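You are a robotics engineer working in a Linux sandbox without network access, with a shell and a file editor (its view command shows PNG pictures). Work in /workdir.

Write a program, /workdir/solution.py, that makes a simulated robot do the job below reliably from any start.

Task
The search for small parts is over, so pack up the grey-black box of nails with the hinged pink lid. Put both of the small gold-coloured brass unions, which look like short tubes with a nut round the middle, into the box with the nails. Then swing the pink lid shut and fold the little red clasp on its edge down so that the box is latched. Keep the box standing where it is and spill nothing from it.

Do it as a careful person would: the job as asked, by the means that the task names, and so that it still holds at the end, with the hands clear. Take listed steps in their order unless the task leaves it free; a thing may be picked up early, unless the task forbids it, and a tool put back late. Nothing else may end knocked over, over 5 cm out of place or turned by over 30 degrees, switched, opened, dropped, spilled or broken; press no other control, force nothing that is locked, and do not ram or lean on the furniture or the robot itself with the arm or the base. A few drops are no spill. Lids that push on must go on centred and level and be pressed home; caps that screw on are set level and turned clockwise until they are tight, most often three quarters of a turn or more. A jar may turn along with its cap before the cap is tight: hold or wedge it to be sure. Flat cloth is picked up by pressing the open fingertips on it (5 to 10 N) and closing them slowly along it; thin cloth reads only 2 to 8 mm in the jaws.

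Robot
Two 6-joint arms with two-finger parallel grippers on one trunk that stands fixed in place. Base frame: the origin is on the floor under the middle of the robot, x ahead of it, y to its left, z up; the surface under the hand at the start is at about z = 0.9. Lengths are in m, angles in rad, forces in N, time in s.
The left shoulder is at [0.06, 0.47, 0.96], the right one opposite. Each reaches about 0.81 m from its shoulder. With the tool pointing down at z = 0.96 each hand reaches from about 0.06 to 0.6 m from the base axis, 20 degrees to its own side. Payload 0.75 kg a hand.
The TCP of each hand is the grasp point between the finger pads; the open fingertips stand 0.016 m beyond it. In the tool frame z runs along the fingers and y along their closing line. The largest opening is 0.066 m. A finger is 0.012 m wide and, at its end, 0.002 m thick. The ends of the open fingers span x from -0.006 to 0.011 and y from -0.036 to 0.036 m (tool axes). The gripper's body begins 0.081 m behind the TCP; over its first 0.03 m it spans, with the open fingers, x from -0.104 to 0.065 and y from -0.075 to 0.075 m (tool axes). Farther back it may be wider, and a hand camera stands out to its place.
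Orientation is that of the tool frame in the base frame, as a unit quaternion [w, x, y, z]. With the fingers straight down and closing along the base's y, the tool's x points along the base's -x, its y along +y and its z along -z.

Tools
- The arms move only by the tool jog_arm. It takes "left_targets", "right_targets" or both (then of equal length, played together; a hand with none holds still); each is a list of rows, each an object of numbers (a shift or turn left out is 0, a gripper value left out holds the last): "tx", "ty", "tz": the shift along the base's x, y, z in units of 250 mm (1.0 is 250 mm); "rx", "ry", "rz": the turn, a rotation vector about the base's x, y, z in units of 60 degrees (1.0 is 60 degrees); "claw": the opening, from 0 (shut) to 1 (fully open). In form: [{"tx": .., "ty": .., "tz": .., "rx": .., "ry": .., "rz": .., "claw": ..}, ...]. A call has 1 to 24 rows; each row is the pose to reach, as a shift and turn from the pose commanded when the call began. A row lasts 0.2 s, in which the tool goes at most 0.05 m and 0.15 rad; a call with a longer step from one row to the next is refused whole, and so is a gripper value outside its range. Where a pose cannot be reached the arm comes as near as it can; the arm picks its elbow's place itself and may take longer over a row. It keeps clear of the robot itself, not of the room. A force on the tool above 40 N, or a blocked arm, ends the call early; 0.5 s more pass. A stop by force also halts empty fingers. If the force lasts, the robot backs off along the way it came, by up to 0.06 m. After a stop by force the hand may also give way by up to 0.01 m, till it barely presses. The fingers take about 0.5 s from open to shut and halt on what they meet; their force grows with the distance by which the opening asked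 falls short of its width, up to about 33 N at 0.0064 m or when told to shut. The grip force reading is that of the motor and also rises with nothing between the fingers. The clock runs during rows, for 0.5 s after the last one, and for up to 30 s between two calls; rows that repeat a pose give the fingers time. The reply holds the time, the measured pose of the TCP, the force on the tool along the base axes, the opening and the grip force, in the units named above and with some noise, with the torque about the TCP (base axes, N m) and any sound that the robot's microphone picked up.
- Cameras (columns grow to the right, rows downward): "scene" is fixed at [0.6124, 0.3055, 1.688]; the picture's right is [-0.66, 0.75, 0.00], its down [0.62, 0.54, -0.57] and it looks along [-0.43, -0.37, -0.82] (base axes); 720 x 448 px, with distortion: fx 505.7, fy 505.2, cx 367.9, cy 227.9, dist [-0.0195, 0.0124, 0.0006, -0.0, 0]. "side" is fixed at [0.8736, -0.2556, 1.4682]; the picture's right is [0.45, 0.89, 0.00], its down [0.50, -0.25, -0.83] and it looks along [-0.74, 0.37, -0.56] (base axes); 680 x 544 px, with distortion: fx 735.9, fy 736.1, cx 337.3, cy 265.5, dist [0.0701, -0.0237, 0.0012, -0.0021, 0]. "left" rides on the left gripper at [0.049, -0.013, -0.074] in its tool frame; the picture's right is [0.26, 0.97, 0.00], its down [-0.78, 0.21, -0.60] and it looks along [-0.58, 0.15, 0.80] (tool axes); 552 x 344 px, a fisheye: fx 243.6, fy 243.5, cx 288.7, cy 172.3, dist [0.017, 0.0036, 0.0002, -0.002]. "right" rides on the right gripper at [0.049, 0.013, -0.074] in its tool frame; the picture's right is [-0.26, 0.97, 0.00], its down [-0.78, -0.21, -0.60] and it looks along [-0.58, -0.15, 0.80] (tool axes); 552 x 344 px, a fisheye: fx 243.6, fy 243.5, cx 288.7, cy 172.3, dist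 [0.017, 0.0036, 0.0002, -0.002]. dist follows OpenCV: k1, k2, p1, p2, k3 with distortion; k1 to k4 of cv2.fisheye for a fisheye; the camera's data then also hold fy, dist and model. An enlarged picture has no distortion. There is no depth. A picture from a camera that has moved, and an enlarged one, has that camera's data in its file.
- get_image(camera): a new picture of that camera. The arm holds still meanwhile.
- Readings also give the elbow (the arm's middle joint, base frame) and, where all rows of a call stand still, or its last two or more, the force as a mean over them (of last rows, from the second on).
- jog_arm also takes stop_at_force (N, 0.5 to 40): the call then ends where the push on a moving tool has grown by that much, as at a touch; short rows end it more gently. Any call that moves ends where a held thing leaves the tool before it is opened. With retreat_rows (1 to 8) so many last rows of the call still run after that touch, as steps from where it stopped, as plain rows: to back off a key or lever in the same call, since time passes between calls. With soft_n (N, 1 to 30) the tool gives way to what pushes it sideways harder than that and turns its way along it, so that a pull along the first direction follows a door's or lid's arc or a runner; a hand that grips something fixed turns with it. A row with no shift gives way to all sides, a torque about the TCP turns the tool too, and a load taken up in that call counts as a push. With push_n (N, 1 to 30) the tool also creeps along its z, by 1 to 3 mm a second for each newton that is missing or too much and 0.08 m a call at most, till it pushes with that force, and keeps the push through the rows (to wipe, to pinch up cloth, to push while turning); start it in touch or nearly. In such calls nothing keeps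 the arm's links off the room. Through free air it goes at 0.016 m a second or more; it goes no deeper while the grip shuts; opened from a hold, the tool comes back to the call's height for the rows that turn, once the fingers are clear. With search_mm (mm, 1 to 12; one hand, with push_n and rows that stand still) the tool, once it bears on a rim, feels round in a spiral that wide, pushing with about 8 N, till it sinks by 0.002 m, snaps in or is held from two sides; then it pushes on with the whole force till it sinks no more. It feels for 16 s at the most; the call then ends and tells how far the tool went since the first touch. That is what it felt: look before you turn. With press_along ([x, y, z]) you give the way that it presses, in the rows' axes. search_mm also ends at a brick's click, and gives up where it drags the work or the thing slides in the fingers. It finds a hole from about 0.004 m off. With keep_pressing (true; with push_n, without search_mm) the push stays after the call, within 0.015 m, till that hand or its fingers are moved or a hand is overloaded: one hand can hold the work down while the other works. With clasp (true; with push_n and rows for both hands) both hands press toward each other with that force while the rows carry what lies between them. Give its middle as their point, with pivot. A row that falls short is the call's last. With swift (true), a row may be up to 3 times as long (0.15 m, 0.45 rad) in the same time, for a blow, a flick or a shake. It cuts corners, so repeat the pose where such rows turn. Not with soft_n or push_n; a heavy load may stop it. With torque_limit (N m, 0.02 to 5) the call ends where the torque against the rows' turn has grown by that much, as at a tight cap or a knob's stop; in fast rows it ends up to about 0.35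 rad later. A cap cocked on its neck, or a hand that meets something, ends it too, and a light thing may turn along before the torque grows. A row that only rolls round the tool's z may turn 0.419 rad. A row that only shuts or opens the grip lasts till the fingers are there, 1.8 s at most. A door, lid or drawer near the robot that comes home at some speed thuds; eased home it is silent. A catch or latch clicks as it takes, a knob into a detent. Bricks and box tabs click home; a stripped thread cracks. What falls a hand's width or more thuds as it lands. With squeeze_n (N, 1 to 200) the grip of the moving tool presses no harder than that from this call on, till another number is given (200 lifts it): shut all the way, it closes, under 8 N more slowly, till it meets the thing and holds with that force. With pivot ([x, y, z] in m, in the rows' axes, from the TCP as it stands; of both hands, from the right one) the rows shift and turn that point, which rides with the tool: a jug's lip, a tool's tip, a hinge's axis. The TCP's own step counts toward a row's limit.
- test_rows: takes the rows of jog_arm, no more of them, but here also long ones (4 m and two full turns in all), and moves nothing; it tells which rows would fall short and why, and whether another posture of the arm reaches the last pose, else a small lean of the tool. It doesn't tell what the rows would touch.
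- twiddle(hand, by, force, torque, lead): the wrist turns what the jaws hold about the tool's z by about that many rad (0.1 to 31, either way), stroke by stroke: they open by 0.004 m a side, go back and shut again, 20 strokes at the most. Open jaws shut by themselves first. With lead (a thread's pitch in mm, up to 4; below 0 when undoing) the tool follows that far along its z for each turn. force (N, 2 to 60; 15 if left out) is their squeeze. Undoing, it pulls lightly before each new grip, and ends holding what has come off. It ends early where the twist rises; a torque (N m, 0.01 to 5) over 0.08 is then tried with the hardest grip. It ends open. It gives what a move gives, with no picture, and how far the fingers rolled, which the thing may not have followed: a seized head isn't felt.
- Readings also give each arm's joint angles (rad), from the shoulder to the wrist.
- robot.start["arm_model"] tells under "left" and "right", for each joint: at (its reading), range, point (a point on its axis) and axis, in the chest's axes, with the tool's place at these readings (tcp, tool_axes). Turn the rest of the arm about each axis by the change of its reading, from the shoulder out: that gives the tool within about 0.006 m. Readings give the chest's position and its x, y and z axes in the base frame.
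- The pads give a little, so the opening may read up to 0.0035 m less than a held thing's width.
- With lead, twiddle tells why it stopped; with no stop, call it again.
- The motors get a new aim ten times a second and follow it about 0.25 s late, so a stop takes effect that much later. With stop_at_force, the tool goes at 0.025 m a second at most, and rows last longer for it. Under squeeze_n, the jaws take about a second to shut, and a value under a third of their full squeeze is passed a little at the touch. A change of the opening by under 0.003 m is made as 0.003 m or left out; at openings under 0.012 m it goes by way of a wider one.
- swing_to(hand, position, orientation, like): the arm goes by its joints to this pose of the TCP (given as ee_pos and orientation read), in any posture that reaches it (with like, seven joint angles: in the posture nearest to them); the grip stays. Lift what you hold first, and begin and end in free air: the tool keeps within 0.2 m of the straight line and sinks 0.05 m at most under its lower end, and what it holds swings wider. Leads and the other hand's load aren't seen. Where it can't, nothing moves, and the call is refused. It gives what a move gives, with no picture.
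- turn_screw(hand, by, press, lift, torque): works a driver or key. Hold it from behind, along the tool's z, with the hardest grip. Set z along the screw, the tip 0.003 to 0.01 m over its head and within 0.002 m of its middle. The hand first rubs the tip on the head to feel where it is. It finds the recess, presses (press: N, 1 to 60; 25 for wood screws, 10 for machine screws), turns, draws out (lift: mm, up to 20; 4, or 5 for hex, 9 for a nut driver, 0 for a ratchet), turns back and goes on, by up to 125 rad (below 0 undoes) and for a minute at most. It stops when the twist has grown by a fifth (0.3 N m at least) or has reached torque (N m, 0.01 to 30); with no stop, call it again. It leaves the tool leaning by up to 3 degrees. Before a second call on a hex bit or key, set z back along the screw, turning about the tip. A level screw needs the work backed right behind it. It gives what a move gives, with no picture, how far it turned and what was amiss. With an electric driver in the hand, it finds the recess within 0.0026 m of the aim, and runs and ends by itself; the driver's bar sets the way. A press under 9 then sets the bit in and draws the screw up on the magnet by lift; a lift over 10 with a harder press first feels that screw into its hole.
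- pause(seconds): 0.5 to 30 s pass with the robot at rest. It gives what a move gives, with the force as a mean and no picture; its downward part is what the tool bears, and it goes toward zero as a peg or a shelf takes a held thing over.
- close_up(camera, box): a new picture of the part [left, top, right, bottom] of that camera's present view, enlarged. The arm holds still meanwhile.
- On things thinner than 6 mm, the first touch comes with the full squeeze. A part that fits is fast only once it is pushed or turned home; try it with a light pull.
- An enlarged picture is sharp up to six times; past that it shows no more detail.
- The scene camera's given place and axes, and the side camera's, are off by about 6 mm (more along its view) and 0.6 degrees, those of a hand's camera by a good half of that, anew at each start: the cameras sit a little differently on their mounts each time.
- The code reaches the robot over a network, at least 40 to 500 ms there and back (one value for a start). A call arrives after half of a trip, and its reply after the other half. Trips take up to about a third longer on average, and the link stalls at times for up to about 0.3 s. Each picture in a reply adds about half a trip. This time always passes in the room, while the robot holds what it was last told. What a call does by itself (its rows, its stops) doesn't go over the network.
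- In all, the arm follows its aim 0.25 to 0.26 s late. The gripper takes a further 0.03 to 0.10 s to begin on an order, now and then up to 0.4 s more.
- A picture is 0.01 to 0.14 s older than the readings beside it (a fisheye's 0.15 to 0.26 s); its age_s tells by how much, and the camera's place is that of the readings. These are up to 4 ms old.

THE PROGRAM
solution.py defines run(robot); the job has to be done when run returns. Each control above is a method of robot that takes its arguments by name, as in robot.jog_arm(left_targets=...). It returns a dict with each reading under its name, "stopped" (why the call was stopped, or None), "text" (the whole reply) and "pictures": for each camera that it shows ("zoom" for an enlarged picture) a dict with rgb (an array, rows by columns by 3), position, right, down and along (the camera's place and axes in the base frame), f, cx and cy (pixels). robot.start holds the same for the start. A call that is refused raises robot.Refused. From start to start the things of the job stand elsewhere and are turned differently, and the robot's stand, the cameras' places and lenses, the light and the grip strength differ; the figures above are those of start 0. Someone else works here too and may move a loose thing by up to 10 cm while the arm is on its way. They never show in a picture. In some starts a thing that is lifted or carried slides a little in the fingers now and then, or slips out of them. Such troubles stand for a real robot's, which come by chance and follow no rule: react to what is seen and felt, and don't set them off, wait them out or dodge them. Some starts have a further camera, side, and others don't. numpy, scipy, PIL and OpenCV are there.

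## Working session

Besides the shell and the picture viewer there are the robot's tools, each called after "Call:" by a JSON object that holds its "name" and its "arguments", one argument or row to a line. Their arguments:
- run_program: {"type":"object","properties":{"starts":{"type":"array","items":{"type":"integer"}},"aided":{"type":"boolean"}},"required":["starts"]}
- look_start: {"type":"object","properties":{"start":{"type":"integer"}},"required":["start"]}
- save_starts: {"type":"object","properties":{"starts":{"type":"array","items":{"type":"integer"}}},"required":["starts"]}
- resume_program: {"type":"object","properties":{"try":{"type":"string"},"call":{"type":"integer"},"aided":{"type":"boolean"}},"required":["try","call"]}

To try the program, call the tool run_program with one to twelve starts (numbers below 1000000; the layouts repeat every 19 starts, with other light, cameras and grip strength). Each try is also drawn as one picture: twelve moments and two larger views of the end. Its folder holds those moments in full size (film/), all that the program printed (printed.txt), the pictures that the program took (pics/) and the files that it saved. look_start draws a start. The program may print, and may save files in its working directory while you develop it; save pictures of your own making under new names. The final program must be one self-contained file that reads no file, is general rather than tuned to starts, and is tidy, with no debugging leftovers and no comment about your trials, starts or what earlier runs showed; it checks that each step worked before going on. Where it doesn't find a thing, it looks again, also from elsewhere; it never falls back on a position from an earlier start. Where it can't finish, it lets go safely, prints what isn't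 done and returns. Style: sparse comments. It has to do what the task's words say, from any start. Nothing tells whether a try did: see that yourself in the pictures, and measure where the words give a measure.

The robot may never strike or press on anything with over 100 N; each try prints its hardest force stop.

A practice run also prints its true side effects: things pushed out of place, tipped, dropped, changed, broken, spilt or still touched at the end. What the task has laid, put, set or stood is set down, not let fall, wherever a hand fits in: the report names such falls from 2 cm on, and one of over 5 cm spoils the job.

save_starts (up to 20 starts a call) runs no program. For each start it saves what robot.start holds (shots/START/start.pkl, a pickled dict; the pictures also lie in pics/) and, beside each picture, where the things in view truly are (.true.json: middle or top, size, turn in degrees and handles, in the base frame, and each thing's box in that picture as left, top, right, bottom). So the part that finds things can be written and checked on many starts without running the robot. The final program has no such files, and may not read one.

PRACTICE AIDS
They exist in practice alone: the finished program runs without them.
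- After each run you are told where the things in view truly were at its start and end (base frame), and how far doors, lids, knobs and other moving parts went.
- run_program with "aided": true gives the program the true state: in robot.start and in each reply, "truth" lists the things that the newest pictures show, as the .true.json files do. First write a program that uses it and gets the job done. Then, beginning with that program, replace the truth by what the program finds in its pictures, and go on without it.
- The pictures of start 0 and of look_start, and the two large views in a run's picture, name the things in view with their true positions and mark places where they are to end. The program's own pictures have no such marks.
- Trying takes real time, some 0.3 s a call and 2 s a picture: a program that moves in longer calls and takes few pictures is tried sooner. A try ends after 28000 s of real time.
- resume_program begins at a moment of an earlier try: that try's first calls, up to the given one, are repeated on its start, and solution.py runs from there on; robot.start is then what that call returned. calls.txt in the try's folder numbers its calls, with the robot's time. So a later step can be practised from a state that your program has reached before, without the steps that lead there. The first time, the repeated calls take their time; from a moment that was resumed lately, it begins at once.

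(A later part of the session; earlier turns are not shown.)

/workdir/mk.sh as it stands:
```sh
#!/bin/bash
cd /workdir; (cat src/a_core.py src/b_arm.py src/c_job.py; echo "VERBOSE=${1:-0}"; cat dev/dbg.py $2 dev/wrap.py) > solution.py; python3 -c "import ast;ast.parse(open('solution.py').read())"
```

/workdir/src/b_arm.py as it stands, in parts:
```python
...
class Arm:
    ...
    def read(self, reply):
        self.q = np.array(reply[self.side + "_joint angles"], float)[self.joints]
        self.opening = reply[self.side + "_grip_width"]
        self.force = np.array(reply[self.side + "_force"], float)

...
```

```bash
cd /workdir; sed -n 271,519p src/c_job.py
```

```text
            legs = [between(a, b, 0.02, 0.3) for a, b in zip([start] + way, way)]
            cost = sum(self.crowding(leg, arm.opening, self.load) for leg in legs[:-1]) + crowding_inside(legs[-1])
            return cost + arm.strain(sum(legs, [start])) if cost < np.inf else cost

        if crowding_inside([(p, R)]) == np.inf or arm.strain([(p, R)]) == np.inf:
            return None, np.inf
        return cheapest([(detour, way(vias)) for detour, vias in routes], extra_cost)

    def plan_drop(self, arm):
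        """Chooses a free place and the pose that leaves the union the shortest fall there."""
        options, R0 = [], arm.pose()[1]
        points = np.vstack([*finger_points(arm.opening + 0.006), self.load])
        for (x, y, risk), inset in itertools.product(PLACES, (0, 0.002, 0.004, 0.006, 0.009, 0.014)):
            p = self.belief.to_base([x + inset, y, RELEASE_HEIGHT])
            taken = sum(max(0, 0.022 - np.linalg.norm((p - q)[:2])) for q in self.inside + self.laid)
            cost = risk + 1000 * taken + 200 * inset + 30 * np.linalg.norm(p - arm.shoulder)
            for yaw, tilt in itertools.product(angles(-150, 150, 15), angles(0, 40, 5)):
                R = leaning(arm, p, yaw, tilt)
                middle = R @ self.load.mean(0)
                height = middle[2] - (points @ R[2]).min()
                pose = p + height * UP - middle, R
                options.append((cost + 200 * height + tilt ** 2 + 0.3 * np.linalg.norm(R - R0), pose))
        pose = cheapest(options, lambda pose: self.plan_carry(arm, *pose)[1])[0]
        return pose and self.plan_carry(arm, *pose)[0]

    def carry(self, arm, way):
        """Goes in short stages, so that the hand keeps its height. Tells whether it arrived with its load."""
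        stages = [pose for a, b in zip([arm.pose()] + way, way) for pose in between(a, b, 0.05, 0.5)]
        return all(self.move(arm, [pose], 0.012, 0.004 if pose is stages[-1] else None) and self.holds(arm)
                   for pose in stages)

    def lower(self, arm, p, R):
        """Goes down in ever shorter stages, each making up for the error of the last, unless it meets something."""
        for height in (0.026, 0.013, 0.005, 0):
            goal = p + height * UP
            if arm.pose()[0][2] > goal[2] + 0.001:
                if not self.move(arm, [(goal, R)], CREEP) or arm.pose()[0][2] > goal[2] + 0.004 + 0.4 * height:
                    return

    def load_has_slid(self, arm, view):
        """Looks whether the union has slid along its length in the fingers, and takes that in."""
        view.p, view.R = arm.camera_on_hand(self.belief.x)
        _, _, stats, centres = cv2.connectedComponentsWithStats(view.gold())
        slides = np.linspace(-0.012, 0.012, 25)[:, None] * unit(self.load[-1] - self.load[5])
        misses = np.linalg.norm(view.project(self.load.mean(0) + slides)[:, None] - centres[1:], axis=2)
        miss = np.min(misses, 1, initial=12, where=stats[1:, 4] > 300)
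        slide = slides[np.argmin(np.hypot(miss / 2, np.linalg.norm(slides, axis=1) / 0.005))]
        self.load = self.load + slide
        return np.linalg.norm(slide) > 0.0025

    def deliver(self, arm):
        belief, width = self.belief, arm.opening
        for last_try in (False, False, True):
            way = self.plan_drop(arm)
            if way is None:
                raise Trouble("there is no way to carry a union into the box")
            place, R = belief.to_box(way[-1][0]), way[-1][1]
            if not self.carry(arm, way[:-1]):
                break
            view, found = self.look(arm, 10, 0.55)
            if last_try or found and not self.load_has_slid(arm, view):
                self.lower(arm, belief.to_base(place), R)
                break
            if not found:
                self.study_box(arm)
        if self.in_box(arm.pose()[0], 0.012):
            self.laid.append(arm.pose()[0])
        self.let_go(arm, width + 0.006)

    def pack(self):
        for _ in range(10):
            if min(len(self.inside), len(self.laid)) >= 2:
                return
            spot = self.find_union()
            if spot is None:
                break
            arm = self.pick(spot)
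            if arm is not None:
                self.deliver(arm)
                self.count_inside(arm)
        if len(self.inside) < 2 and (spot is not None or len(self.laid) < 2):
            raise Trouble(f"only {len(self.inside)} of the two unions got into the box")

    # The lid

    def lid_sweep(self, side, dip, swing, flip):
        """Poses and openings that take one end of the lid loosely between the fingers and carry it over."""
        box_R = self.belief.box()[1]
        inward = rot(UP * swing * side) @ (-side * Y)
        z, raised = inward * np.cos(dip) - UP * np.sin(dip), inward * np.sin(dip) + UP * np.cos(dip)
        level = side * np.cross(raised, z)
        # Bearing of the working fingertip from the hinge, roll, opening, and which finger works.
        keys = np.array([[196, 50, 0.052, 1], [140, 30, 0.042, 1], [95, 0, 0.032, 1],
                         [55, -15, 0.032, -1], [7, -50, 0.052, -1]])
        poses, openings = [], []
        for s in np.interp(np.linspace(196, 7, 33), keys[::-1, 0], np.arange(len(keys))[::-1]):
            bearing, roll, opening, finger = (np.interp(s, range(len(keys)), column) for column in keys.T)
            apart = level * np.cos(np.radians(roll)) - raised * np.sin(np.radians(roll))
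            tip = swung(HINGE - 0.067 * X, np.radians(bearing)) + side * Y * (BODY[1] - 0.011)
            poses.append((self.belief.to_base(tip - finger * apart * opening / 2), box_R @ frame(z, flip * apart)))
            openings.append(opening)
        return poses, openings, box_R @ (side * Y)

    def plan_lid(self):
        options = []
        for arm, side, dip, swing, flip in itertools.product(
                self.arms, (1, -1), (0.65, 0.75, 0.85), (0, 0.2, -0.2, 0.4), (1, -1)):
            options.append((abs(dip - 0.75) + abs(swing) + 2 * (side < 0), (arm, side, dip, swing, flip)))

        def extra_cost(option):
            poses = self.lid_sweep(*option[1:])[0][::4]
            lowest = min((p + palm_points() @ R.T)[:, 2].min() for p, R in poses) - self.bench
            return option[0].strain(poses) + 20 * max(0, 0.04 - lowest)

        return cheapest(options, extra_cost)[0]

    def swing_lid(self, arm, poses, openings, outward):
        p, R = poses[0]
        self.travel(arm, p + 0.045 * outward + 0.015 * UP, R, openings[0], 0.003)
        self.lid_touched, self.heard = True, ""
        going = self.move(arm, [(p + 0.02 * outward, R)], 0.008, 0.002) and self.move(arm, [(p, R)], 0.004)
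        for i in range(1, len(poses), 21):
            # A thud means that the lid has got away and is down already.
            if going and "thud" not in self.heard:
                going = self.follow({arm: arm.path(poses[i:i + 21], 1, 1)}, openings=openings[i:i + 21], squeeze_n=8)
        p, R = arm.pose()
        if p[2] > poses[-1][0][2] + 0.005:
            self.move(arm, [(p + 0.012 * UP, R), (p + 0.045 * outward + 0.02 * UP, R)], 0.004)
        else:
            p = poses[-1][0] - 0.004 * UP
            self.move(arm, [(p + 0.007 * outward, R), (p + 0.016 * outward, R)], CREEP / 2)
            self.move(arm, [(p + 0.045 * outward + 0.02 * UP, R)], 0.008)

    def shut_lid(self):
        for _ in range(2):
            plan = self.plan_lid()
            if plan is None:
                break
            arm, *way = plan
            self.study_box(arm)
            if self.lid_angle != 0:
                self.swing_lid(arm, *self.lid_sweep(*way))
                self.belief.box_may_have_moved(0.004)
                self.study_box(arm)
            if self.lid_angle == 0:
                return
        raise Trouble("the lid is not shut")

    # The clasp

    def pinch_pose(self, R, point, opening):
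        """The hand's pose with its lower fingertip at this point of the box."""
        return self.belief.to_base(point) + R[:, 1] * np.sign(R[2, 1]) * opening / 2, R

    def plan_pinch(self, slope):
        options = []
        for arm, flip, lean in itertools.product(self.arms, (1, -1), (0, 0.2, -0.2, 0.4, -0.4)):
            R = self.belief.box()[1] @ rot(-Y * slope) @ frame(-UP, flip * X) @ rot(Y * lean)
            options.append((2 * abs(lean), (arm, R)))

        def extra_cost(option):
            arm, R = option
            return arm.strain([self.pinch_pose(R, CLASP + [-0.02, 0, z], 0.06) for z in (0.05, 0, -0.03)])

        return cheapest(options, extra_cost)[0]

    def pinch_clasp(self, arm, R):
        """One finger folds the clasp; the other bears on the lid, so that the squeeze snaps the clasp home."""
        opening, self.heard = 0.056, ""
        points = [CLASP + rot(Y * angle) @ [-0.003, 0, -0.018] for angle in np.radians([85, 60, 42, 25])]
        points.append([-0.055, 0, LID_TOP - opening * abs(R[2, 1])])
        arc = [self.pinch_pose(R, point, opening) for point in points]
        self.travel(arm, arc[0][0] + 0.025 * UP, R, opening)
        going = (self.move(arm, [(arc[0][0] + 0.005 * UP, R)], 0.008, 0.002)
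                 and self.move(arm, arc, CREEP, free=False) and self.press(arm, 0.009))
        for squeeze in (7, 10, 13, 17, 22, 27, 33):
            if going and "click" not in self.heard:
                going = np.linalg.norm(arm.force) > 30 or self.press(arm, 0.002)
                self.grip(arm, 0.04, squeeze)
        # A slack grip would be wedged open with a jolt while the hand still presses down.
        self.grip(arm, arm.opening - 0.002, 3)
        p, R = arm.pose()
        self.ease(arm, arm.aims(arm.path([(p + 0.003 * UP, R)], 1))[-1])
        self.grip(arm, opening)
        self.move(arm, [(p - 0.05 * R[:, 2], R)], 0.008)
        self.belief.box_may_have_moved(0.004)

    def clasp_angle(self, arm):
        """How far the clasp stands off the wall, in degrees."""
        view = self.study_box(arm, 0.12)
        degrees = np.arange(-20, 71)
        ends = [[CLASP + rot(Y * np.radians(a)) @ [-0.004, y, -0.022] for y in (-0.005, 0, 0.005)] for a in degrees]
        r, g, _ = view.colours(0.5)
        redness = sample(r - g, view.project(self.belief.to_base(ends))).mean(1)
        return degrees[redness > redness.max() / 2].max() if redness.max() > 30 else np.inf

    def latch(self):
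        clicked = False
        for slope in np.radians([26, 28, 23, 26]):
            plan = self.plan_pinch(slope)
            if plan is None:
                break
            self.study_box(plan[0], 0.12)
            if self.lid_angle != 0:
                self.shut_lid()
                continue
            self.pinch_clasp(*plan)
            clicked |= "click" in self.heard
            if self.clasp_angle(plan[0]) < (9 if clicked else 4):
                return
        raise Trouble("the clasp is not latched")

    # The whole

    def withdraw(self):
        """Puts back what a hand still holds, and takes both hands away."""
        for arm in filter(self.holds, self.arms):
            hover, low = self.taken_from
            self.travel(arm, *hover)
            self.touch_down(arm, low)
            self.let_go(arm, arm.opening + 0.012)
        self.park(*self.arms)

    def attempt(self, step):
        try:
            step()
        except (Trouble, self.robot.Refused) as trouble:
            print("Held up:", trouble)
            return False
        return True

    def achieve(self, step):
        for _ in range(2):
            if self.attempt(step):
                return True
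            self.attempt(self.withdraw)
        return False


def run(robot):
    job = Job(robot)
    steps = [("find the box", job.survey), ("put both unions into the box", job.pack), ("shut the lid", job.shut_lid),
             ("latch the clasp", job.latch), ("take the hands away", job.withdraw)]
    while steps and job.achieve(steps[0][1]):
        steps.pop(0)
    if steps:
        print("Not done:", ", ".join(name for name, _ in steps))
    else:
        print("Both unions are in the box, and the box is shut and latched.")
```

```bash
cd /workdir; cat src/a_core.py src/b_arm.py src/c_job.py > solution.py; cp solution.py dev/sol_070.py; mkdir -p src_bak6; cp src/*.py src_bak6/; awk 'length>120' solution.py; python3 - <<'E'
import re,ast
s=open('solution.py').read(); ast.parse(s)
names=set(re.findall(r'def (\w+)',s))|set(re.findall(r'^([A-Z_, ]+) =',s,re.M))
out=set()
for n in names:
    for k in n.split(','):
        k=k.strip()
        if k and len(re.findall(r'\b'+k+r'\b',s))<2: out.add(k)
print('unused',out)
print([l for l in s.split('\n') if 'open(' in l or 'truth' in l or 'print(' in l])
E
ls runs | tail -5
```

```text
unused {'run'}
['            print("Held up:", trouble)', '        print("Not done:", ", ".join(name for name, _ in steps))', '        print("Both unions are in the box, and the box is shut and latched.")']
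067_start170
067_start171
067_start172
067_start173
068_start155
```

Call:
{"name": "run_program", "arguments": {
  "starts": [1018,1019,1020,1021,1022,1023]
}}

```text
start 1018: the program ran to its end; ended at 218 s after 113 calls; force stops 0; side effects: none; picture: runs/069_start1018/film.png
truly, at the start (base frame, m): brass union middle [0.414, 0.192, 0.906], turned 29.0 degrees; nail box middle [0.359, -0.03, 0.917], turned -90.0 degrees; brass union middle [0.285, -0.256, 0.906], turned -83.0 degrees; nail box lid middle [0.454, -0.03, 0.935], turned to 166.0 degrees (shut 0.0, open 166.0); nail box clasp middle [0.507, -0.03, 0.953], turned to 60.0 degrees (shut 0.0, open 60.0); rusty nail middle [0.357, -0.095, 0.913], turned 116.0 degrees; rusty nail middle [0.343, -0.096, 0.91], turned -120.0 degrees; rusty nail middle [0.364, -0.092, 0.913], turned -69.0 degrees; rusty nail middle [0.341, -0.094, 0.906], turned 91.0 degrees; rusty nail middle [0.332, -0.093, 0.906], turned -87.0 degrees; rusty nail middle [0.375, -0.095, 0.912], turned 96.0 degrees; rusty nail middle [0.355, -0.086, 0.909], turned 67.0 degrees; rusty nail middle [0.339, 0.034, 0.914], turned -65.0 degrees; rusty nail middle [0.361, -0.091, 0.91], turned -104.0 degrees; rusty nail middle [0.337, -0.079, 0.91], turned -128.0 degrees; rusty nail middle [0.383, -0.096, 0.913], turned -130.0 degrees
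truly, at the end (base frame, m): brass union middle [0.339, -0.067, 0.914], turned -11.0 degrees; nail box middle [0.363, -0.031, 0.917], turned -91.0 degrees; brass union middle [0.336, -0.101, 0.915], turned -170.0 degrees; nail box lid middle [0.364, -0.031, 0.946], turned to -0.0 degrees (shut 0.0, open 166.0); nail box clasp middle [0.317, -0.03, 0.933], turned to -0.0 degrees (shut 0.0, open 60.0); vice jaw middle [0.234, -0.65, 0.97], slid to 0.0 (shut 0.0, open 0.08); vice screw bar middle [0.16, -0.65, 0.946], turned to 0.0 degrees (shut 0.0, open 200.0); rusty nail middle [0.36, -0.096, 0.912], turned 116.0 degrees; rusty nail middle [0.345, -0.097, 0.909], turned -122.0 degrees; rusty nail middle [0.345, -0.094, 0.906], turned 90.0 degrees; rusty nail middle [0.336, -0.095, 0.906], turned -90.0 degrees; rusty nail middle [0.378, -0.096, 0.912], turned 95.0 degrees; rusty nail middle [0.367, -0.092, 0.912], turned -68.0 degrees; rusty nail middle [0.388, -0.098, 0.912], turned -125.0 degrees; rusty nail middle [0.364, -0.091, 0.909], turned -106.0 degrees; rusty nail middle [0.359, -0.087, 0.909], turned 69.0 degrees
truly, parts that move: nail box lid turns from 0 (shut) to 166 (open) degrees: 166 at the start, -0 to 166 on the way, -0 at the end; nail box clasp turns from 0 (shut) to 60 (open) degrees: 60 at the start, -0 to 60 on the way, -0 at the end; vice jaw slides from 0 (shut) to 80 (open) mm: 0 at the start, 0 to 0 on the way, 0 at the end; vice screw bar turns from 0 (shut) to 200 (open) degrees: 0 at the start, 0 to 0 on the way, 0 at the end
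Both unions are in the box, and the box is shut and latched.

start 1019: the program ran to its end; ended at 220 s after 116 calls; force stops 0; side effects: none; picture: runs/069_start1019/film.png
truly, at the start (base frame, m): brass union middle [0.276, 0.006, 0.906], turned 150.0 degrees; nail box middle [0.359, -0.08, 0.917], turned -90.0 degrees; brass union middle [0.407, -0.321, 0.906], turned 112.0 degrees; nail box lid middle [0.454, -0.08, 0.935], turned to 166.0 degrees (shut 0.0, open 166.0); nail box clasp middle [0.507, -0.08, 0.953], turned to 60.0 degrees (shut 0.0, open 60.0); rusty nail middle [0.357, -0.145, 0.913], turned 116.0 degrees; rusty nail middle [0.343, -0.146, 0.91], turned -120.0 degrees; rusty nail middle [0.337, -0.129, 0.91], turned -128.0 degrees; rusty nail middle [0.364, -0.142, 0.913], turned -69.0 degrees; rusty nail middle [0.332, -0.143, 0.906], turned -87.0 degrees; rusty nail middle [0.341, -0.144, 0.906], turned 91.0 degrees; rusty nail middle [0.355, -0.136, 0.909], turned 67.0 degrees; rusty nail middle [0.361, -0.141, 0.91], turned -104.0 degrees; rusty nail middle [0.375, -0.145, 0.912], turned 96.0 degrees; rusty nail middle [0.352, -0.14, 0.906], turned -84.0 degrees; rusty nail middle [0.347, -0.136, 0.906], turned -82.0 degrees
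truly, at the end (base frame, m): brass union middle [0.346, -0.12, 0.915], turned 169.0 degrees; nail box middle [0.363, -0.082, 0.917], turned -92.0 degrees; brass union middle [0.335, -0.151, 0.915], turned 9.0 degrees; nail box lid middle [0.364, -0.082, 0.946], turned to -0.0 degrees (shut 0.0, open 166.0); nail box clasp middle [0.316, -0.081, 0.933], turned to -0.0 degrees (shut 0.0, open 60.0); rusty nail middle [0.36, -0.155, 0.911], turned 132.0 degrees; rusty nail middle [0.345, -0.147, 0.909], turned -123.0 degrees; rusty nail middle [0.367, -0.146, 0.912], turned -70.0 degrees; vice jaw middle [0.235, -0.7, 0.97], slid to 0.0 (shut 0.0, open 0.08); rusty nail middle [0.355, -0.142, 0.906], turned -86.0 degrees; rusty nail middle [0.358, -0.137, 0.909], turned 69.0 degrees; rusty nail middle [0.35, -0.138, 0.906], turned -84.0 degrees; rusty nail middle [0.343, -0.13, 0.91], turned -143.0 degrees; vice screw bar middle [0.16, -0.7, 0.946], turned to 0.0 degrees (shut 0.0, open 200.0); counting scale tare button middle [0.584, -0.255, 0.919], slid to -0.0 (shut 0.0, open 0.002); steel parts dish middle [0.65, -0.42, 0.921], turned -90.0 degrees
truly, parts that move: nail box lid turns from 0 (shut) to 166 (open) degrees: 166 at the start, -0 to 166 on the way, -0 at the end; nail box clasp turns from 0 (shut) to 60 (open) degrees: 60 at the start, -0 to 60 on the way, -0 at the end; vice jaw slides from 0 (shut) to 80 (open) mm: 0 at the start, 0 to 0 on the way, 0 at the end; vice screw bar turns from 0 (shut) to 200 (open) degrees: 0 at the start, 0 to 0 on the way, 0 at the end; counting scale tare button slides from 0 (shut) to 2 (open) mm: -0 at the start, -0 to -0 on the way, -0 at the end
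Both unions are in the box, and the box is shut and latched.

start 1020: the program ran to its end; ended at 252 s after 113 calls; force stops 0; side effects: none; picture: runs/069_start1020/film.png
truly, at the start (base frame, m): brass union middle [0.43, 0.174, 0.906], turned 4.0 degrees; nail box middle [0.359, -0.03, 0.917], turned -90.0 degrees; brass union middle [0.335, -0.252, 0.906], turned -120.0 degrees; nail box lid middle [0.454, -0.03, 0.935], turned to 166.0 degrees (shut 0.0, open 166.0); nail box clasp middle [0.507, -0.03, 0.953], turned to 60.0 degrees (shut 0.0, open 60.0); rusty nail middle [0.339, 0.034, 0.914], turned -65.0 degrees; rusty nail middle [0.343, 0.025, 0.917], turned -128.0 degrees; rusty nail middle [0.359, 0.033, 0.916], turned 45.0 degrees; rusty nail middle [0.328, 0.032, 0.906], turned -88.0 degrees; rusty nail middle [0.338, 0.03, 0.909], turned -124.0 degrees; rusty nail middle [0.352, 0.03, 0.913], turned 120.0 degrees; rusty nail middle [0.337, -0.079, 0.91], turned -128.0 degrees; rusty nail middle [0.332, -0.093, 0.906], turned -87.0 degrees; rusty nail middle [0.349, 0.029, 0.91], turned 67.0 degrees; rusty nail middle [0.343, -0.096, 0.91], turned -120.0 degrees; rusty nail middle [0.339, 0.03, 0.906], turned 93.0 degrees
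truly, at the end (base frame, m): brass union middle [0.338, -0.067, 0.913], turned -13.0 degrees; nail box middle [0.364, -0.031, 0.917], turned -91.0 degrees; brass union middle [0.337, -0.102, 0.914], turned -172.0 degrees; nail box lid middle [0.365, -0.031, 0.946], turned to -0.0 degrees (shut 0.0, open 166.0); nail box clasp middle [0.317, -0.03, 0.933], turned to -0.0 degrees (shut 0.0, open 60.0); vice jaw middle [0.235, -0.65, 0.97], slid to 0.0 (shut 0.0, open 0.08); vice screw bar middle [0.16, -0.65, 0.946], turned to 0.0 degrees (shut 0.0, open 200.0); rusty nail middle [0.361, -0.097, 0.912], turned 115.0 degrees; rusty nail middle [0.348, -0.098, 0.909], turned -118.0 degrees; rusty nail middle [0.346, -0.094, 0.906], turned 90.0 degrees; rusty nail middle [0.338, -0.096, 0.906], turned -86.0 degrees; rusty nail middle [0.379, -0.097, 0.912], turned 96.0 degrees; rusty nail middle [0.368, -0.093, 0.912], turned -70.0 degrees; rusty nail middle [0.388, -0.098, 0.912], turned -127.0 degrees; rusty nail middle [0.365, -0.092, 0.91], turned -107.0 degrees; rusty nail middle [0.36, -0.087, 0.909], turned 68.0 degrees
truly, parts that move: nail box lid turns from 0 (shut) to 166 (open) degrees: 166 at the start, -0 to 166 on the way, -0 at the end; nail box clasp turns from 0 (shut) to 60 (open) degrees: 60 at the start, -0 to 60 on the way, -0 at the end; vice jaw slides from 0 (shut) to 80 (open) mm: 0 at the start, 0 to 0 on the way, 0 at the end; vice screw bar turns from 0 (shut) to 200 (open) degrees: 0 at the start, 0 to 0 on the way, 0 at the end
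Both unions are in the box, and the box is shut and latched.

start 1021: the program ran to its end; ended at 235 s after 118 calls; force stops 0; side effects: none; picture: runs/069_start1021/film.png
truly, at the start (base frame, m): brass union middle [0.444, 0.167, 0.906], turned 166.0 degrees; nail box middle [0.359, -0.03, 0.917], turned -90.0 degrees; brass union middle [0.283, -0.197, 0.906], turned -155.0 degrees; nail box lid middle [0.454, -0.03, 0.935], turned to 166.0 degrees (shut 0.0, open 166.0); nail box clasp middle [0.507, -0.03, 0.953], turned to 60.0 degrees (shut 0.0, open 60.0); rusty nail middle [0.339, 0.034, 0.914], turned -65.0 degrees; rusty nail middle [0.343, 0.025, 0.917], turned -128.0 degrees; rusty nail middle [0.359, 0.033, 0.916], turned 45.0 degrees; rusty nail middle [0.328, 0.032, 0.906], turned -88.0 degrees; rusty nail middle [0.338, 0.03, 0.909], turned -124.0 degrees; rusty nail middle [0.352, 0.03, 0.913], turned 120.0 degrees; rusty nail middle [0.349, 0.029, 0.91], turned 67.0 degrees; rusty nail middle [0.339, 0.03, 0.906], turned 93.0 degrees; rusty nail middle [0.366, 0.027, 0.913], turned -77.0 degrees; rusty nail middle [0.348, 0.027, 0.906], turned -85.0 degrees; rusty nail middle [0.358, 0.029, 0.909], turned -106.0 degrees
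truly, at the end (base frame, m): brass union middle [0.338, -0.067, 0.912], turned 158.0 degrees; nail box middle [0.364, -0.029, 0.917], turned -91.0 degrees; brass union middle [0.342, -0.1, 0.917], turned 173.0 degrees; nail box lid middle [0.365, -0.029, 0.946], turned to -0.0 degrees (shut 0.0, open 166.0); nail box clasp middle [0.318, -0.029, 0.933], turned to -0.0 degrees (shut 0.0, open 60.0); vice jaw middle [0.235, -0.65, 0.97], slid to 0.0 (shut 0.0, open 0.08); vice screw bar middle [0.16, -0.65, 0.946], turned to 0.0 degrees (shut 0.0, open 200.0); rusty nail middle [0.36, -0.095, 0.912], turned 114.0 degrees; rusty nail middle [0.338, -0.096, 0.906], turned -91.0 degrees; rusty nail middle [0.347, -0.094, 0.909], turned -121.0 degrees; rusty nail middle [0.346, -0.093, 0.906], turned 90.0 degrees; rusty nail middle [0.379, -0.095, 0.912], turned 96.0 degrees; rusty nail middle [0.366, -0.091, 0.906], turned 93.0 degrees; rusty nail middle [0.368, -0.091, 0.912], turned -69.0 degrees; rusty nail middle [0.389, -0.097, 0.912], turned -124.0 degrees; rusty nail middle [0.36, -0.085, 0.909], turned 71.0 degrees
truly, parts that move: nail box lid turns from 0 (shut) to 166 (open) degrees: 166 at the start, -0 to 166 on the way, -0 at the end; nail box clasp turns from 0 (shut) to 60 (open) degrees: 60 at the start, -0 to 60 on the way, -0 at the end; vice jaw slides from 0 (shut) to 80 (open) mm: 0 at the start, 0 to 0 on the way, 0 at the end; vice screw bar turns from 0 (shut) to 200 (open) degrees: 0 at the start, 0 to 0 on the way, 0 at the end
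Both unions are in the box, and the box is shut and latched.

start 1022: the program ran to its end; ended at 196 s after 110 calls; force stops 0; side effects: none; picture: runs/069_start1022/film.png
truly, at the start (base frame, m): brass union middle [0.487, 0.133, 0.906], turned -164.0 degrees; nail box middle [0.359, -0.03, 0.917], turned -90.0 degrees; brass union middle [0.506, -0.137, 0.906], turned 111.0 degrees; nail box lid middle [0.454, -0.03, 0.935], turned to 166.0 degrees (shut 0.0, open 166.0); nail box clasp middle [0.507, -0.03, 0.953], turned to 60.0 degrees (shut 0.0, open 60.0); rusty nail middle [0.339, 0.034, 0.914], turned -65.0 degrees; rusty nail middle [0.343, 0.025, 0.917], turned -128.0 degrees; rusty nail middle [0.359, 0.033, 0.916], turned 45.0 degrees; rusty nail middle [0.338, 0.03, 0.909], turned -124.0 degrees; rusty nail middle [0.328, 0.032, 0.906], turned -88.0 degrees; rusty nail middle [0.352, 0.03, 0.913], turned 120.0 degrees; rusty nail middle [0.349, 0.029, 0.91], turned 67.0 degrees; rusty nail middle [0.339, 0.03, 0.906], turned 93.0 degrees; rusty nail middle [0.366, 0.027, 0.913], turned -77.0 degrees; rusty nail middle [0.348, 0.027, 0.906], turned -85.0 degrees; rusty nail middle [0.358, 0.029, 0.909], turned -106.0 degrees
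truly, at the end (base frame, m): brass union middle [0.339, -0.069, 0.914], turned 162.0 degrees; nail box middle [0.358, -0.03, 0.917], turned -90.0 degrees; nail box lid middle [0.454, -0.03, 0.935], turned to 166.0 degrees (shut 0.0, open 166.0); nail box clasp middle [0.507, -0.03, 0.953], turned to 60.0 degrees (shut 0.0, open 60.0); vice jaw middle [0.235, -0.65, 0.97], slid to 0.0 (shut 0.0, open 0.08); vice screw bar middle [0.16, -0.65, 0.946], turned to 0.0 degrees (shut 0.0, open 200.0); rusty nail middle [0.361, -0.103, 0.912], turned 116.0 degrees; rusty nail middle [0.342, -0.095, 0.91], turned -120.0 degrees; rusty nail middle [0.341, -0.094, 0.906], turned 91.0 degrees; rusty nail middle [0.331, -0.095, 0.906], turned -86.0 degrees; rusty nail middle [0.375, -0.095, 0.912], turned 96.0 degrees; rusty nail middle [0.364, -0.092, 0.912], turned -69.0 degrees; rusty nail middle [0.361, -0.092, 0.906], turned 95.0 degrees; rusty nail middle [0.383, -0.096, 0.913], turned -130.0 degrees; rusty nail middle [0.361, -0.091, 0.909], turned -105.0 degrees; rusty nail middle [0.355, -0.086, 0.909], turned 69.0 degrees
truly, parts that move: nail box lid turns from 0 (shut) to 166 (open) degrees: 166 at the start, 166 to 166 on the way, 166 at the end; nail box clasp turns from 0 (shut) to 60 (open) degrees: 60 at the start, 60 to 60 on the way, 60 at the end; vice jaw slides from 0 (shut) to 80 (open) mm: 0 at the start, 0 to 0 on the way, 0 at the end; vice screw bar turns from 0 (shut) to 200 (open) degrees: 0 at the start, 0 to 0 on the way, 0 at the end; counting scale tare button slides from 0 (shut) to 2 (open) mm: -0 at the start, -0 to -0 on the way, -0 at the end; middle right small parts cabinet drawer slides from 0 (shut) to 125 (open) mm: 0 at the start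, 0 to 0 on the way, 0 at the end; bottom right small parts cabinet drawer slides from 0 (shut) to 125 (open) mm: 0 at the start, 0 to 0 on the way, 0 at the end; middle third small parts cabinet drawer slides from 0 (shut) to 125 (open) mm: 0 at the start, 0 to 0 on the way, 0 at the end
Held up: a union lies where no hand can take it
Held up: only 1 of the two unions got into the box
Not done: put both unions into the box, shut the lid, latch the clasp, take the hands away

start 1023: the program ran to its end; ended at 254 s after 127 calls; force stops 0; side effects: none; picture: runs/069_start1023/film.png
truly, at the start (base frame, m): brass union middle [0.445, 0.083, 0.906], turned -166.0 degrees; nail box middle [0.409, -0.08, 0.917], turned -90.0 degrees; brass union middle [0.453, -0.233, 0.906], turned -126.0 degrees; nail box lid middle [0.504, -0.08, 0.935], turned to 166.0 degrees (shut 0.0, open 166.0); nail box clasp middle [0.557, -0.08, 0.953], turned to 60.0 degrees (shut 0.0, open 60.0); rusty nail middle [0.382, -0.143, 0.906], turned -87.0 degrees; rusty nail middle [0.393, -0.146, 0.91], turned -120.0 degrees; rusty nail middle [0.387, -0.129, 0.91], turned -128.0 degrees; rusty nail middle [0.391, -0.144, 0.906], turned 91.0 degrees; rusty nail middle [0.407, -0.145, 0.913], turned 116.0 degrees; rusty nail middle [0.405, -0.136, 0.909], turned 67.0 degrees; rusty nail middle [0.397, -0.136, 0.906], turned -82.0 degrees; rusty nail middle [0.414, -0.142, 0.913], turned -69.0 degrees; rusty nail middle [0.402, -0.14, 0.906], turned -84.0 degrees; rusty nail middle [0.411, -0.141, 0.91], turned -104.0 degrees; rusty nail middle [0.411, -0.142, 0.906], turned 95.0 degrees
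truly, at the end (base frame, m): brass union middle [0.386, -0.116, 0.912], turned 133.0 degrees; nail box middle [0.413, -0.082, 0.917], turned -91.0 degrees; brass union middle [0.388, -0.155, 0.917], turned 174.0 degrees; nail box lid middle [0.414, -0.082, 0.946], turned to -0.0 degrees (shut 0.0, open 166.0); nail box clasp middle [0.366, -0.081, 0.933], turned to -0.0 degrees (shut 0.0, open 60.0); vice jaw middle [0.285, -0.7, 0.97], slid to 0.0 (shut 0.0, open 0.08); vice screw bar middle [0.21, -0.7, 0.946], turned to 0.0 degrees (shut 0.0, open 200.0); rusty nail middle [0.384, -0.145, 0.906], turned -87.0 degrees; rusty nail middle [0.395, -0.146, 0.909], turned -123.0 degrees; rusty nail middle [0.395, -0.145, 0.906], turned 90.0 degrees; rusty nail middle [0.411, -0.147, 0.912], turned 113.0 degrees; rusty nail middle [0.409, -0.139, 0.909], turned 72.0 degrees; rusty nail middle [0.418, -0.144, 0.912], turned -69.0 degrees; rusty nail middle [0.428, -0.147, 0.912], turned 96.0 degrees; rusty nail middle [0.415, -0.144, 0.906], turned 94.0 degrees; rusty nail middle [0.405, -0.142, 0.906], turned -85.0 degrees
truly, parts that move: nail box lid turns from 0 (shut) to 166 (open) degrees: 166 at the start, -0 to 166 on the way, -0 at the end; nail box clasp turns from 0 (shut) to 60 (open) degrees: 60 at the start, -0 to 60 on the way, -0 at the end; vice jaw slides from 0 (shut) to 80 (open) mm: 0 at the start, 0 to 0 on the way, 0 at the end; vice screw bar turns from 0 (shut) to 200 (open) degrees: 0 at the start, 0 to 0 on the way, 0 at the end
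Both unions are in the box, and the box is shut and latched.
```

View /workdir/runs/069_start1022/film.png

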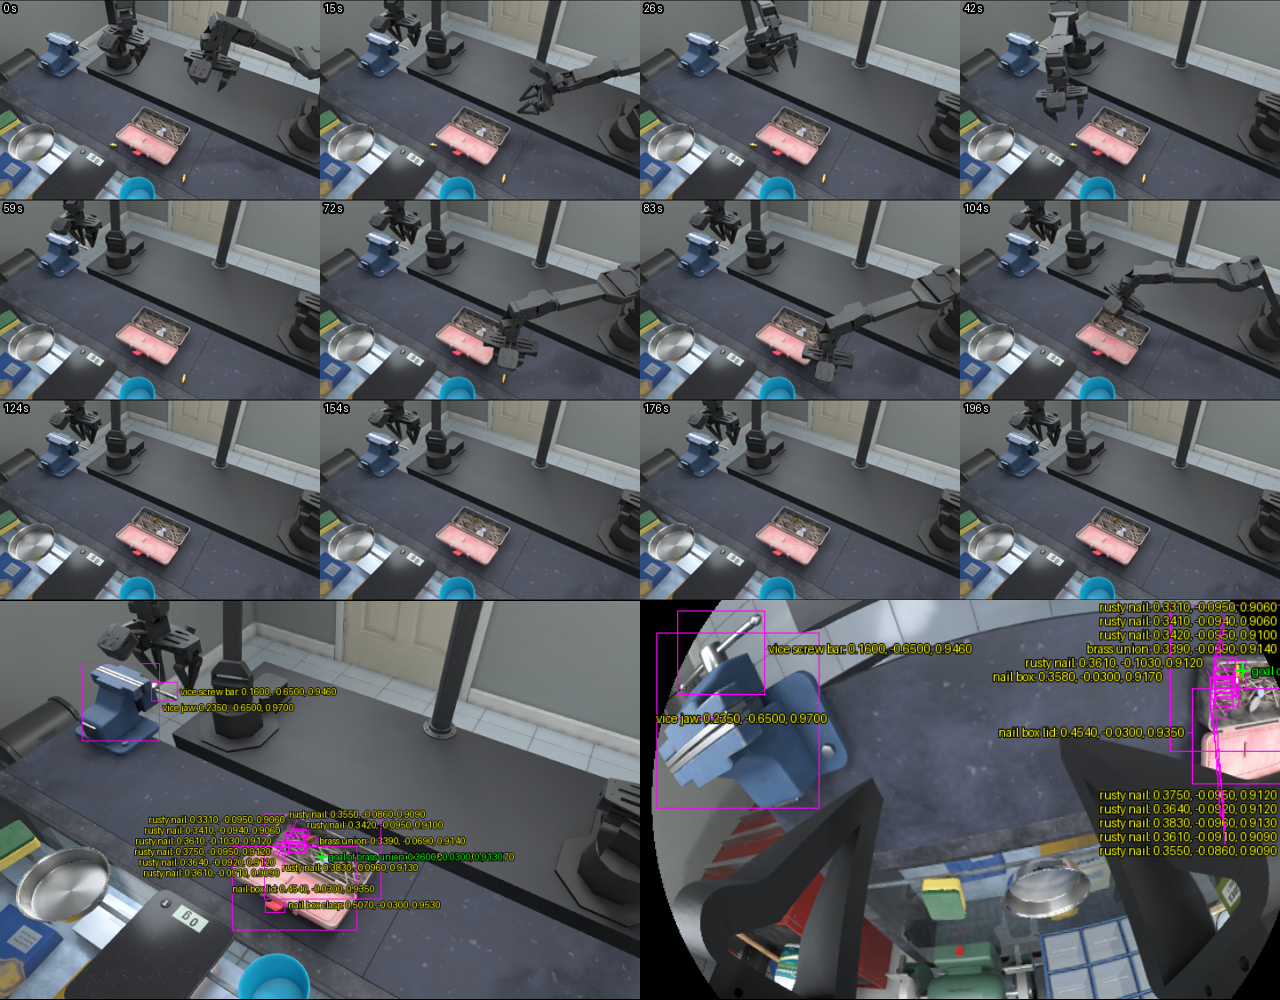

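```bash
cd /workdir; cat runs/069_start1022/calls.txt | cut -c1-150 | awk '{print}' | sed -n 1,115p; ls runs/069_start1022/pics | head -80; cat dev/dbg.py dev/wrap.py dev/st.sh
```

```text
1 3.8 s jog_arm
2 4.0 s get_image
3 4.3 s get_image
4 9.3 s jog_arm
5 10.3 s jog_arm
6 10.5 s get_image
7 15.4 s jog_arm
8 16.4 s jog_arm
9 16.5 s get_image
10 21.1 s jog_arm
11 25.1 s jog_arm
12 26.1 s jog_arm
13 26.3 s get_image
14 30.8 s jog_arm
15 31.8 s jog_arm
16 32.0 s get_image
17 36.3 s jog_arm
18 36.5 s get_image
19 36.7 s get_image
20 40.9 s jog_arm
21 41.9 s jog_arm
22 42.0 s get_image
23 47.3 s jog_arm
24 49.1 s jog_arm
25 49.2 s get_image
26 51.8 s jog_arm
27 53.4 s jog_arm
28 53.5 s get_image
29 59.3 s jog_arm
30 60.4 s jog_arm
31 60.5 s get_image
32 60.7 s get_image
33 64.6 s jog_arm
34 65.6 s jog_arm
35 65.8 s get_image
36 69.9 s jog_arm
37 71.7 s jog_arm
38 71.8 s get_image
39 74.2 s jog_arm
40 75.2 s jog_arm
41 77.1 s jog_arm
42 78.1 s jog_arm
43 79.1 s jog_arm
44 80.2 s jog_arm
45 81.2 s jog_arm
46 82.7 s jog_arm
47 84.9 s jog_arm
48 89.3 s jog_arm
49 91.0 s jog_arm
50 92.7 s jog_arm
51 94.3 s jog_arm
52 95.9 s jog_arm
53 97.6 s jog_arm
54 99.4 s jog_arm
55 99.6 s get_image
56 103.7 s jog_arm
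57 103.8 s get_image
58 105.7 s jog_arm
59 107.5 s jog_arm
60 109.2 s jog_arm
61 110.4 s jog_arm
62 112.3 s jog_arm
63 114.1 s jog_arm
64 117.7 s jog_arm
65 118.7 s jog_arm
66 118.8 s get_image
67 123.7 s jog_arm
68 123.8 s get_image
69 124.1 s get_image
70 128.5 s jog_arm
71 129.6 s jog_arm
72 129.7 s get_image
73 134.8 s jog_arm
74 139.5 s jog_arm
75 140.6 s jog_arm
76 140.7 s get_image
77 145.5 s jog_arm
78 146.5 s jog_arm
79 146.7 s get_image
80 149.5 s jog_arm
81 150.5 s jog_arm
82 150.7 s get_image
83 154.4 s jog_arm
84 157.3 s jog_arm
85 158.3 s jog_arm
86 158.5 s get_image
87 161.3 s jog_arm
88 162.3 s jog_arm
89 162.5 s get_image
90 165.9 s jog_arm
91 166.9 s jog_arm
92 167.0 s get_image
93 169.9 s jog_arm
94 171.0 s jog_arm
95 171.1 s get_image
96 175.5 s jog_arm
97 177.6 s jog_arm
98 178.6 s jog_arm
99 178.7 s get_image
100 181.5 s jog_arm
101 182.6 s jog_arm
102 182.7 s get_image
103 185.9 s jog_arm
104 187.5 s jog_arm
105 188.6 s jog_arm
106 188.7 s get_image
107 191.7 s jog_arm
108 192.7 s jog_arm
109 192.8 s get_image
110 196.0 s jog_arm
000_left.json
000_left.png
000_right.json
000_right.png
000_scene.json
000_scene.png
000_side.json
000_side.png
002_scene.json
002_scene.png
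003_side.json
003_side.png
007_left.json
007_left.png
011_left.json
011_left.png
017_right.json
017_right.png
021_right.json
021_right.png
023_scene.json
023_scene.png
024_side.json
024_side.png
028_right.json
028_right.png
032_right.json
032_right.png
036_right.json
036_right.png
040_scene.json
040_scene.png
041_side.json
041_side.png
045_left.json
045_left.png
049_left.json
049_left.png
070_left.json
070_left.png
073_left.json
073_left.png
084_left.json
084_left.png
086_scene.json
086_scene.png
087_side.json
087_side.png
090_right.json
090_right.png
095_left.json
095_left.png
099_left.json
099_left.png
102_left.json
102_left.png
107_right.json
107_right.png
110_right.json
110_right.png
114_right.json
114_right.png
117_right.json
117_right.png
122_left.json
122_left.png
125_left.json
125_left.png
130_right.json
130_right.png
133_right.json
133_right.png
QUIET=('clasp_angle',)

def _wrapm(cls,name,fmt):
    old=getattr(cls,name)
    def new(self,*a,**k):
        r=old(self,*a,**k)
        try: t=fmt(self,r,*a,**k)
        except Exception as e: t=f'fmt {e!r}'
        if t and (VERBOSE>=0 or name in QUIET): print(f'[{len(self.robot.log)-1}] {name}',t)
        return r
    setattr(cls,name,new)
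_mm=lambda v:(np.asarray(v)*1e3).round(1)
_last=[]
_ob=EdgeFit.best
def _best(s):
    r=_ob(s); _last.append((int(r.good),int(r.visible),float((np.linalg.norm(r.shift[:3])*1e3).round(1)))); return r
EdgeFit.best=_best
def _f(s,r,arm,*a,**k):
    pc=[l for l in s.robot.log if l[0]=='get_image'][-1][2]['pictures'][arm.side]['position']; p,R=arm.chain(arm.q)[:2]
    t=f'{arm.side[0]} {r[1]} {_last} box {_mm(s.belief.x[24:27])} {np.degrees(s.belief.x[27]):.1f}'; _last.clear()
    if VERBOSE<0 and not r[1] and (a or arm.claw==0): print('   LOOK FAILED',t)
    return t
_wrapm(Body,'look',_f)
_wrapm(Job,'spot_near',lambda s,r,*a:r and f'{_mm(r.middle)} {np.degrees(np.arctan2(r.axis[1],r.axis[0]))%180:.0f} doubt {r.doubt:.2f}' or 'none')
def _g(s,r,arm,o,sq=200):
    rr=s.robot.log[-1][2]; p,R=arm.pose(); u=R[:,1]*np.sign(R[2,1])*arm.opening/2
    if s.lid_angle==0: return f'{sq} op {arm.opening} grip {rr[arm.side+"_finger_force"]} Fz {arm.force[2]} C {_mm(s.belief.to_box(p-u))} T {_mm(s.belief.to_box(p+u))}'
    return f'{o:.3f} -> {arm.opening} at {_mm(s.belief.to_box(arm.pose()[0]))}'
_wrapm(Body,'grip',_g)
_wrapm(Job,'count_inside',lambda s,r,arm:str([_mm(s.belief.to_box(p)) for p in s.inside]))
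if VERBOSE: _wrapm(Body,'move',lambda s,r,arm,poses,*a,**k:f'{arm.side[0]} to {_mm(s.belief.to_box(poses[-1][0]))} err {_mm(arm.pose()[0]-poses[-1][0])} F {arm.force}')
_wrapm(Job,'clasp_angle',lambda s,r,arm:str(r))
_wrapm(Job,'touch_down',lambda s,r,arm,pose:f'{r} {arm.side[0]} err {_mm(arm.pose()[0]-pose[0])} F {arm.force} tilt {np.degrees(np.arccos(-pose[1][2,2])):.0f}')
QUIET+=('plan_lid',)
_wrapm(Job,'plan_lid',lambda s,r:r and f'{r[0].side} {r[1:]}' or 'none')
def _tu(s):
    T=s.robot.log[-1][2].get('truth',[]); b=[t for t in T if t['name']=='nail box']
    return [(((np.array(t['centre'])-[*b[0]['centre'][:2],0.9])*1e3).round().astype(int).tolist(),int(t['yaw']%180)) for t in T if 'union' in t['name']] if b else ''
_lg=Job.let_go
def _let_go(s,arm,o):
    p,R=arm.pose(); a=_tu(s); w=arm.opening; _lg(s,arm,o)
    print(f'[{len(s.robot.log)-1}] let_go {arm.side[0]} w{w} at {_mm(s.belief.to_box(p))} tilt {np.degrees(np.arccos(-R[2,2])):.0f} {a} -> {_tu(s)}')
Job.let_go=_let_go
QUIET=('clasp_angle',)
_lhs=Job.load_has_slid
def _lh(s,arm,view):
    a=s.load.mean(0); r=_lhs(s,arm,view)
    if r: print('   slid',_mm(s.load.mean(0)-a))
    return r
Job.load_has_slid=_lh

import pickle as _pk
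class _Spy:
    def __init__(s,robot): s._r=robot; s.start=robot.start; s.Refused=robot.Refused; s.log=[('start',{},dict(robot.start))]
    def __getattr__(s,name):
        def call(**k):
            r=getattr(s._r,name)(**k); s.log.append((name,k,r))
            extra=[l for l in r['text'].split('\n') if l.startswith('heard') or r['stopped'] and not l.startswith(('left','right','chest','time'))]
            if 'truth' in r: (_track if VERBOSE>=0 else _nails)(len(s.log)-1,r['truth'])
            if extra: print('   >>',len(s.log)-1,extra)
            return r
        return call
def _checkpoint(name):
    old=getattr(Job,name)
    def new(s):
        st={'x':s.belief.x,'P':s.belief.P,'arms':[{k:getattr(a,k) for k in ('q','aim','told','claw','opening','force')} for a in s.arms],'start':s.robot.start,'inside':s.inside,'lid_angle':s.lid_angle,'lid_touched':s.lid_touched}
        _pk.dump(st,open(f'state_{name}_{len(s.robot.log)-1}.pkl','wb'))
        return old(s)
    setattr(Job,name,new)
for _n in ('shut_lid','latch'): _checkpoint(_n)
_run=run
def run(robot):
    np.set_printoptions(suppress=True,linewidth=200,precision=4)
    spy=_Spy(robot)
    try:
        if 'STATE' in globals():
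            st=_pk.load(open(STATE,'rb')); spy.start=st['start']; job=Job(spy)
            spy.log*=int(STATE.split('_')[-1][:-4])+1
            job.belief.x,job.belief.P=st['x'],st['P']
            for a,d in zip(job.arms,st['arms']): a.__dict__.update(d)
            for k in ('inside','lid_angle','lid_touched'): setattr(job,k,st[k])
            stage(job)
        else: _run(spy)
    finally: _pk.dump(spy.log,open('log.pkl','wb'))
def snap(job,tag,cam='side',half=0.13):
    v=job.picture(cam); c=v.project(job.belief.to_base([0.02,0,0.04])); h=half*v.f[0]/np.linalg.norm(job.belief.box()[0]-v.p)
    r=job.robot.close_up(camera=cam,box=[int(c[0]-1.3*h),int(c[1]-h),int(c[0]+1.3*h),int(c[1]+h)])
    cv2.imwrite(f'snap_{tag}.png',r['pictures']['zoom']['rgb'][...,::-1])

def dump_things(job,tag,ends=(-1,1),c0=None):
    v=View(job.robot.start['pictures']['scene']); out={}
    for e in ends:
      for yy in ((0.05*e,0.075*e) if e else (0,)):
        for xx in (-0.03,-0.015,0.0,0.015,0.03):
            c=v.project(job.belief.to_base([xx,yy,0.01])); h=4
            try: r=job.robot.close_up(camera='scene',box=[int(c[0]-h),int(c[1]-h),int(c[0]+h),int(c[1]+h)])
            except Exception as ex: print(ex); h=8; r=job.robot.close_up(camera='scene',box=[int(c[0]-h),int(c[1]-h),int(c[0]+h),int(c[1]+h)])
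            T=r['truth']; T=T['things'] if isinstance(T,dict) else T
            for th in T: out[(th['name'],tuple(th['centre']))]=th
    _pk.dump(out,open(f'things_{tag}.pkl','wb')); print(tag,len(out))

_seen={}
def _track(i,T):
    out=[]; ch=[]
    for t in T:
        n,c=t['name'],np.array(t['centre'])
        if 'vice' in n: continue
        if 'now' in t:
            if abs(_seen.get(n,-99)-t['now'])>0.4: out.append(f"{n[9:]} {t['now']}")
            _seen[n]=t['now']; continue
        L=_seen.setdefault(n,[])
        dy=lambda o:abs((o['yaw']-t['yaw']+180)%360-180)
        d=lambda o:np.linalg.norm(np.array(o['centre'])-c)+(dy(o)*3e-4 if 'nail' in n and 'box' not in n else 0)
        o=min(L,key=d,default=None)
        lim=0.007 if n=='rusty nail' else 0.1
        if o is None or d(o)>lim: L.append(dict(t)); continue
        if n=='rusty nail':
            if abs(o['tilt']-t['tilt'])>1: ch.append(abs(o['tilt']-t['tilt']))
        elif np.linalg.norm(np.array(o['centre'])-c)>0.0009 and c[2]<0.93 or dy(o)>0.5 and 'box' in n:
            out.append(f"{n[-4:]} {((c-o['centre'])*1e3).round().astype(int).tolist()}".replace(', ',','))
        o.update(t)
    if ch: out.append(f'ROLL {sorted(ch)[::-1]}')
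    if out: print('   T',i,'; '.join(out))

_ref=[[r[1]/1e3,r[2],r[3],r[3],r[1]/1e3,r[2],r[4][0]] for r in _pk.load(open('/workdir/dev/heap.pkl','rb')) if r[0]=='rusty nail']
def _nails(i,T):
    b=[t for t in T if t['name']=='nail box']
    if not b: return
    b=b[0]; R=rot(UP*np.radians(b['yaw']+90)); out=[]; used=set()
    for t in T:
        if t['name']!='rusty nail': continue
        p=(np.array(t['centre'])-[*b['centre'][:2],0.9])@R; yaw=t['yaw']-b['yaw']-90
        d=lambda r:np.linalg.norm((r[0]-p)*[1,1,2])+3e-4*abs((r[1]-yaw+180)%360-180)+abs(r[6]-t['size'][0])*9
        r=min(_ref,key=d)
        if d(r)>0.012 or p[2]<0.0072: continue
        r[0],r[1]=p,yaw
        if r[2]<16 and (abs(t["tilt"]-r[3])>8 or abs(yaw-r[5])>4.5):
            out.append(f"{(r[4]*1e3).round().astype(int).tolist()} t{r[2]}>{t['tilt']} dy{yaw-r[5]:.0f}".replace(', ',',')); r[3]=t['tilt']; r[5]=yaw
    if out: print('   N',i,' '.join(out))
#!/bin/bash
# st.sh RUN stage override
cd /workdir; f=$(ls /workdir/runs/$1/state_$2*|head -1); (cat $3; echo "STATE='$f'") > /tmp/o.py; ./mk.sh -1 /tmp/o.py; python3 -c "exec(open('solution.py').read())" && echo $f
```

```bash
cd /workdir; cat mont.py | head -30; python3 - <<'E'
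import cv2,numpy as np
d='runs/069_start1022/pics/'
ims=[cv2.resize(cv2.imread(d+n+'.png'),(552,344)) for n in ('028_right','032_right','036_right','041_side','024_side','090_right')]
cv2.imwrite('v/a.png',np.vstack([np.hstack(ims[:3]),np.hstack(ims[3:])]))
E
```

```text
import sys,cv2,numpy as np
def mont(files,out,cols,w):
    ims=[]
    for f in files:
        im=cv2.imread(f) if isinstance(f,str) else f
        if im is None: continue
        h=int(im.shape[0]*w/im.shape[1]); im=cv2.resize(im,(w,h),interpolation=cv2.INTER_AREA if w<im.shape[1] else cv2.INTER_CUBIC)
        if isinstance(f,str): cv2.putText(im,f[-28:],(3,14),0,0.45,(0,255,255),1)
        ims.append(im)
    H=max(i.shape[0] for i in ims)
    ims=[np.pad(i,((0,H-i.shape[0]),(0,0),(0,0))) for i in ims]
    while len(ims)%cols: ims.append(np.zeros_like(ims[0]))
    cv2.imwrite(out,np.vstack([np.hstack(ims[i:i+cols]) for i in range(0,len(ims),cols)]))
if __name__=='__main__':
    mont(sys.argv[4:],sys.argv[1],int(sys.argv[2]),int(sys.argv[3]))
```

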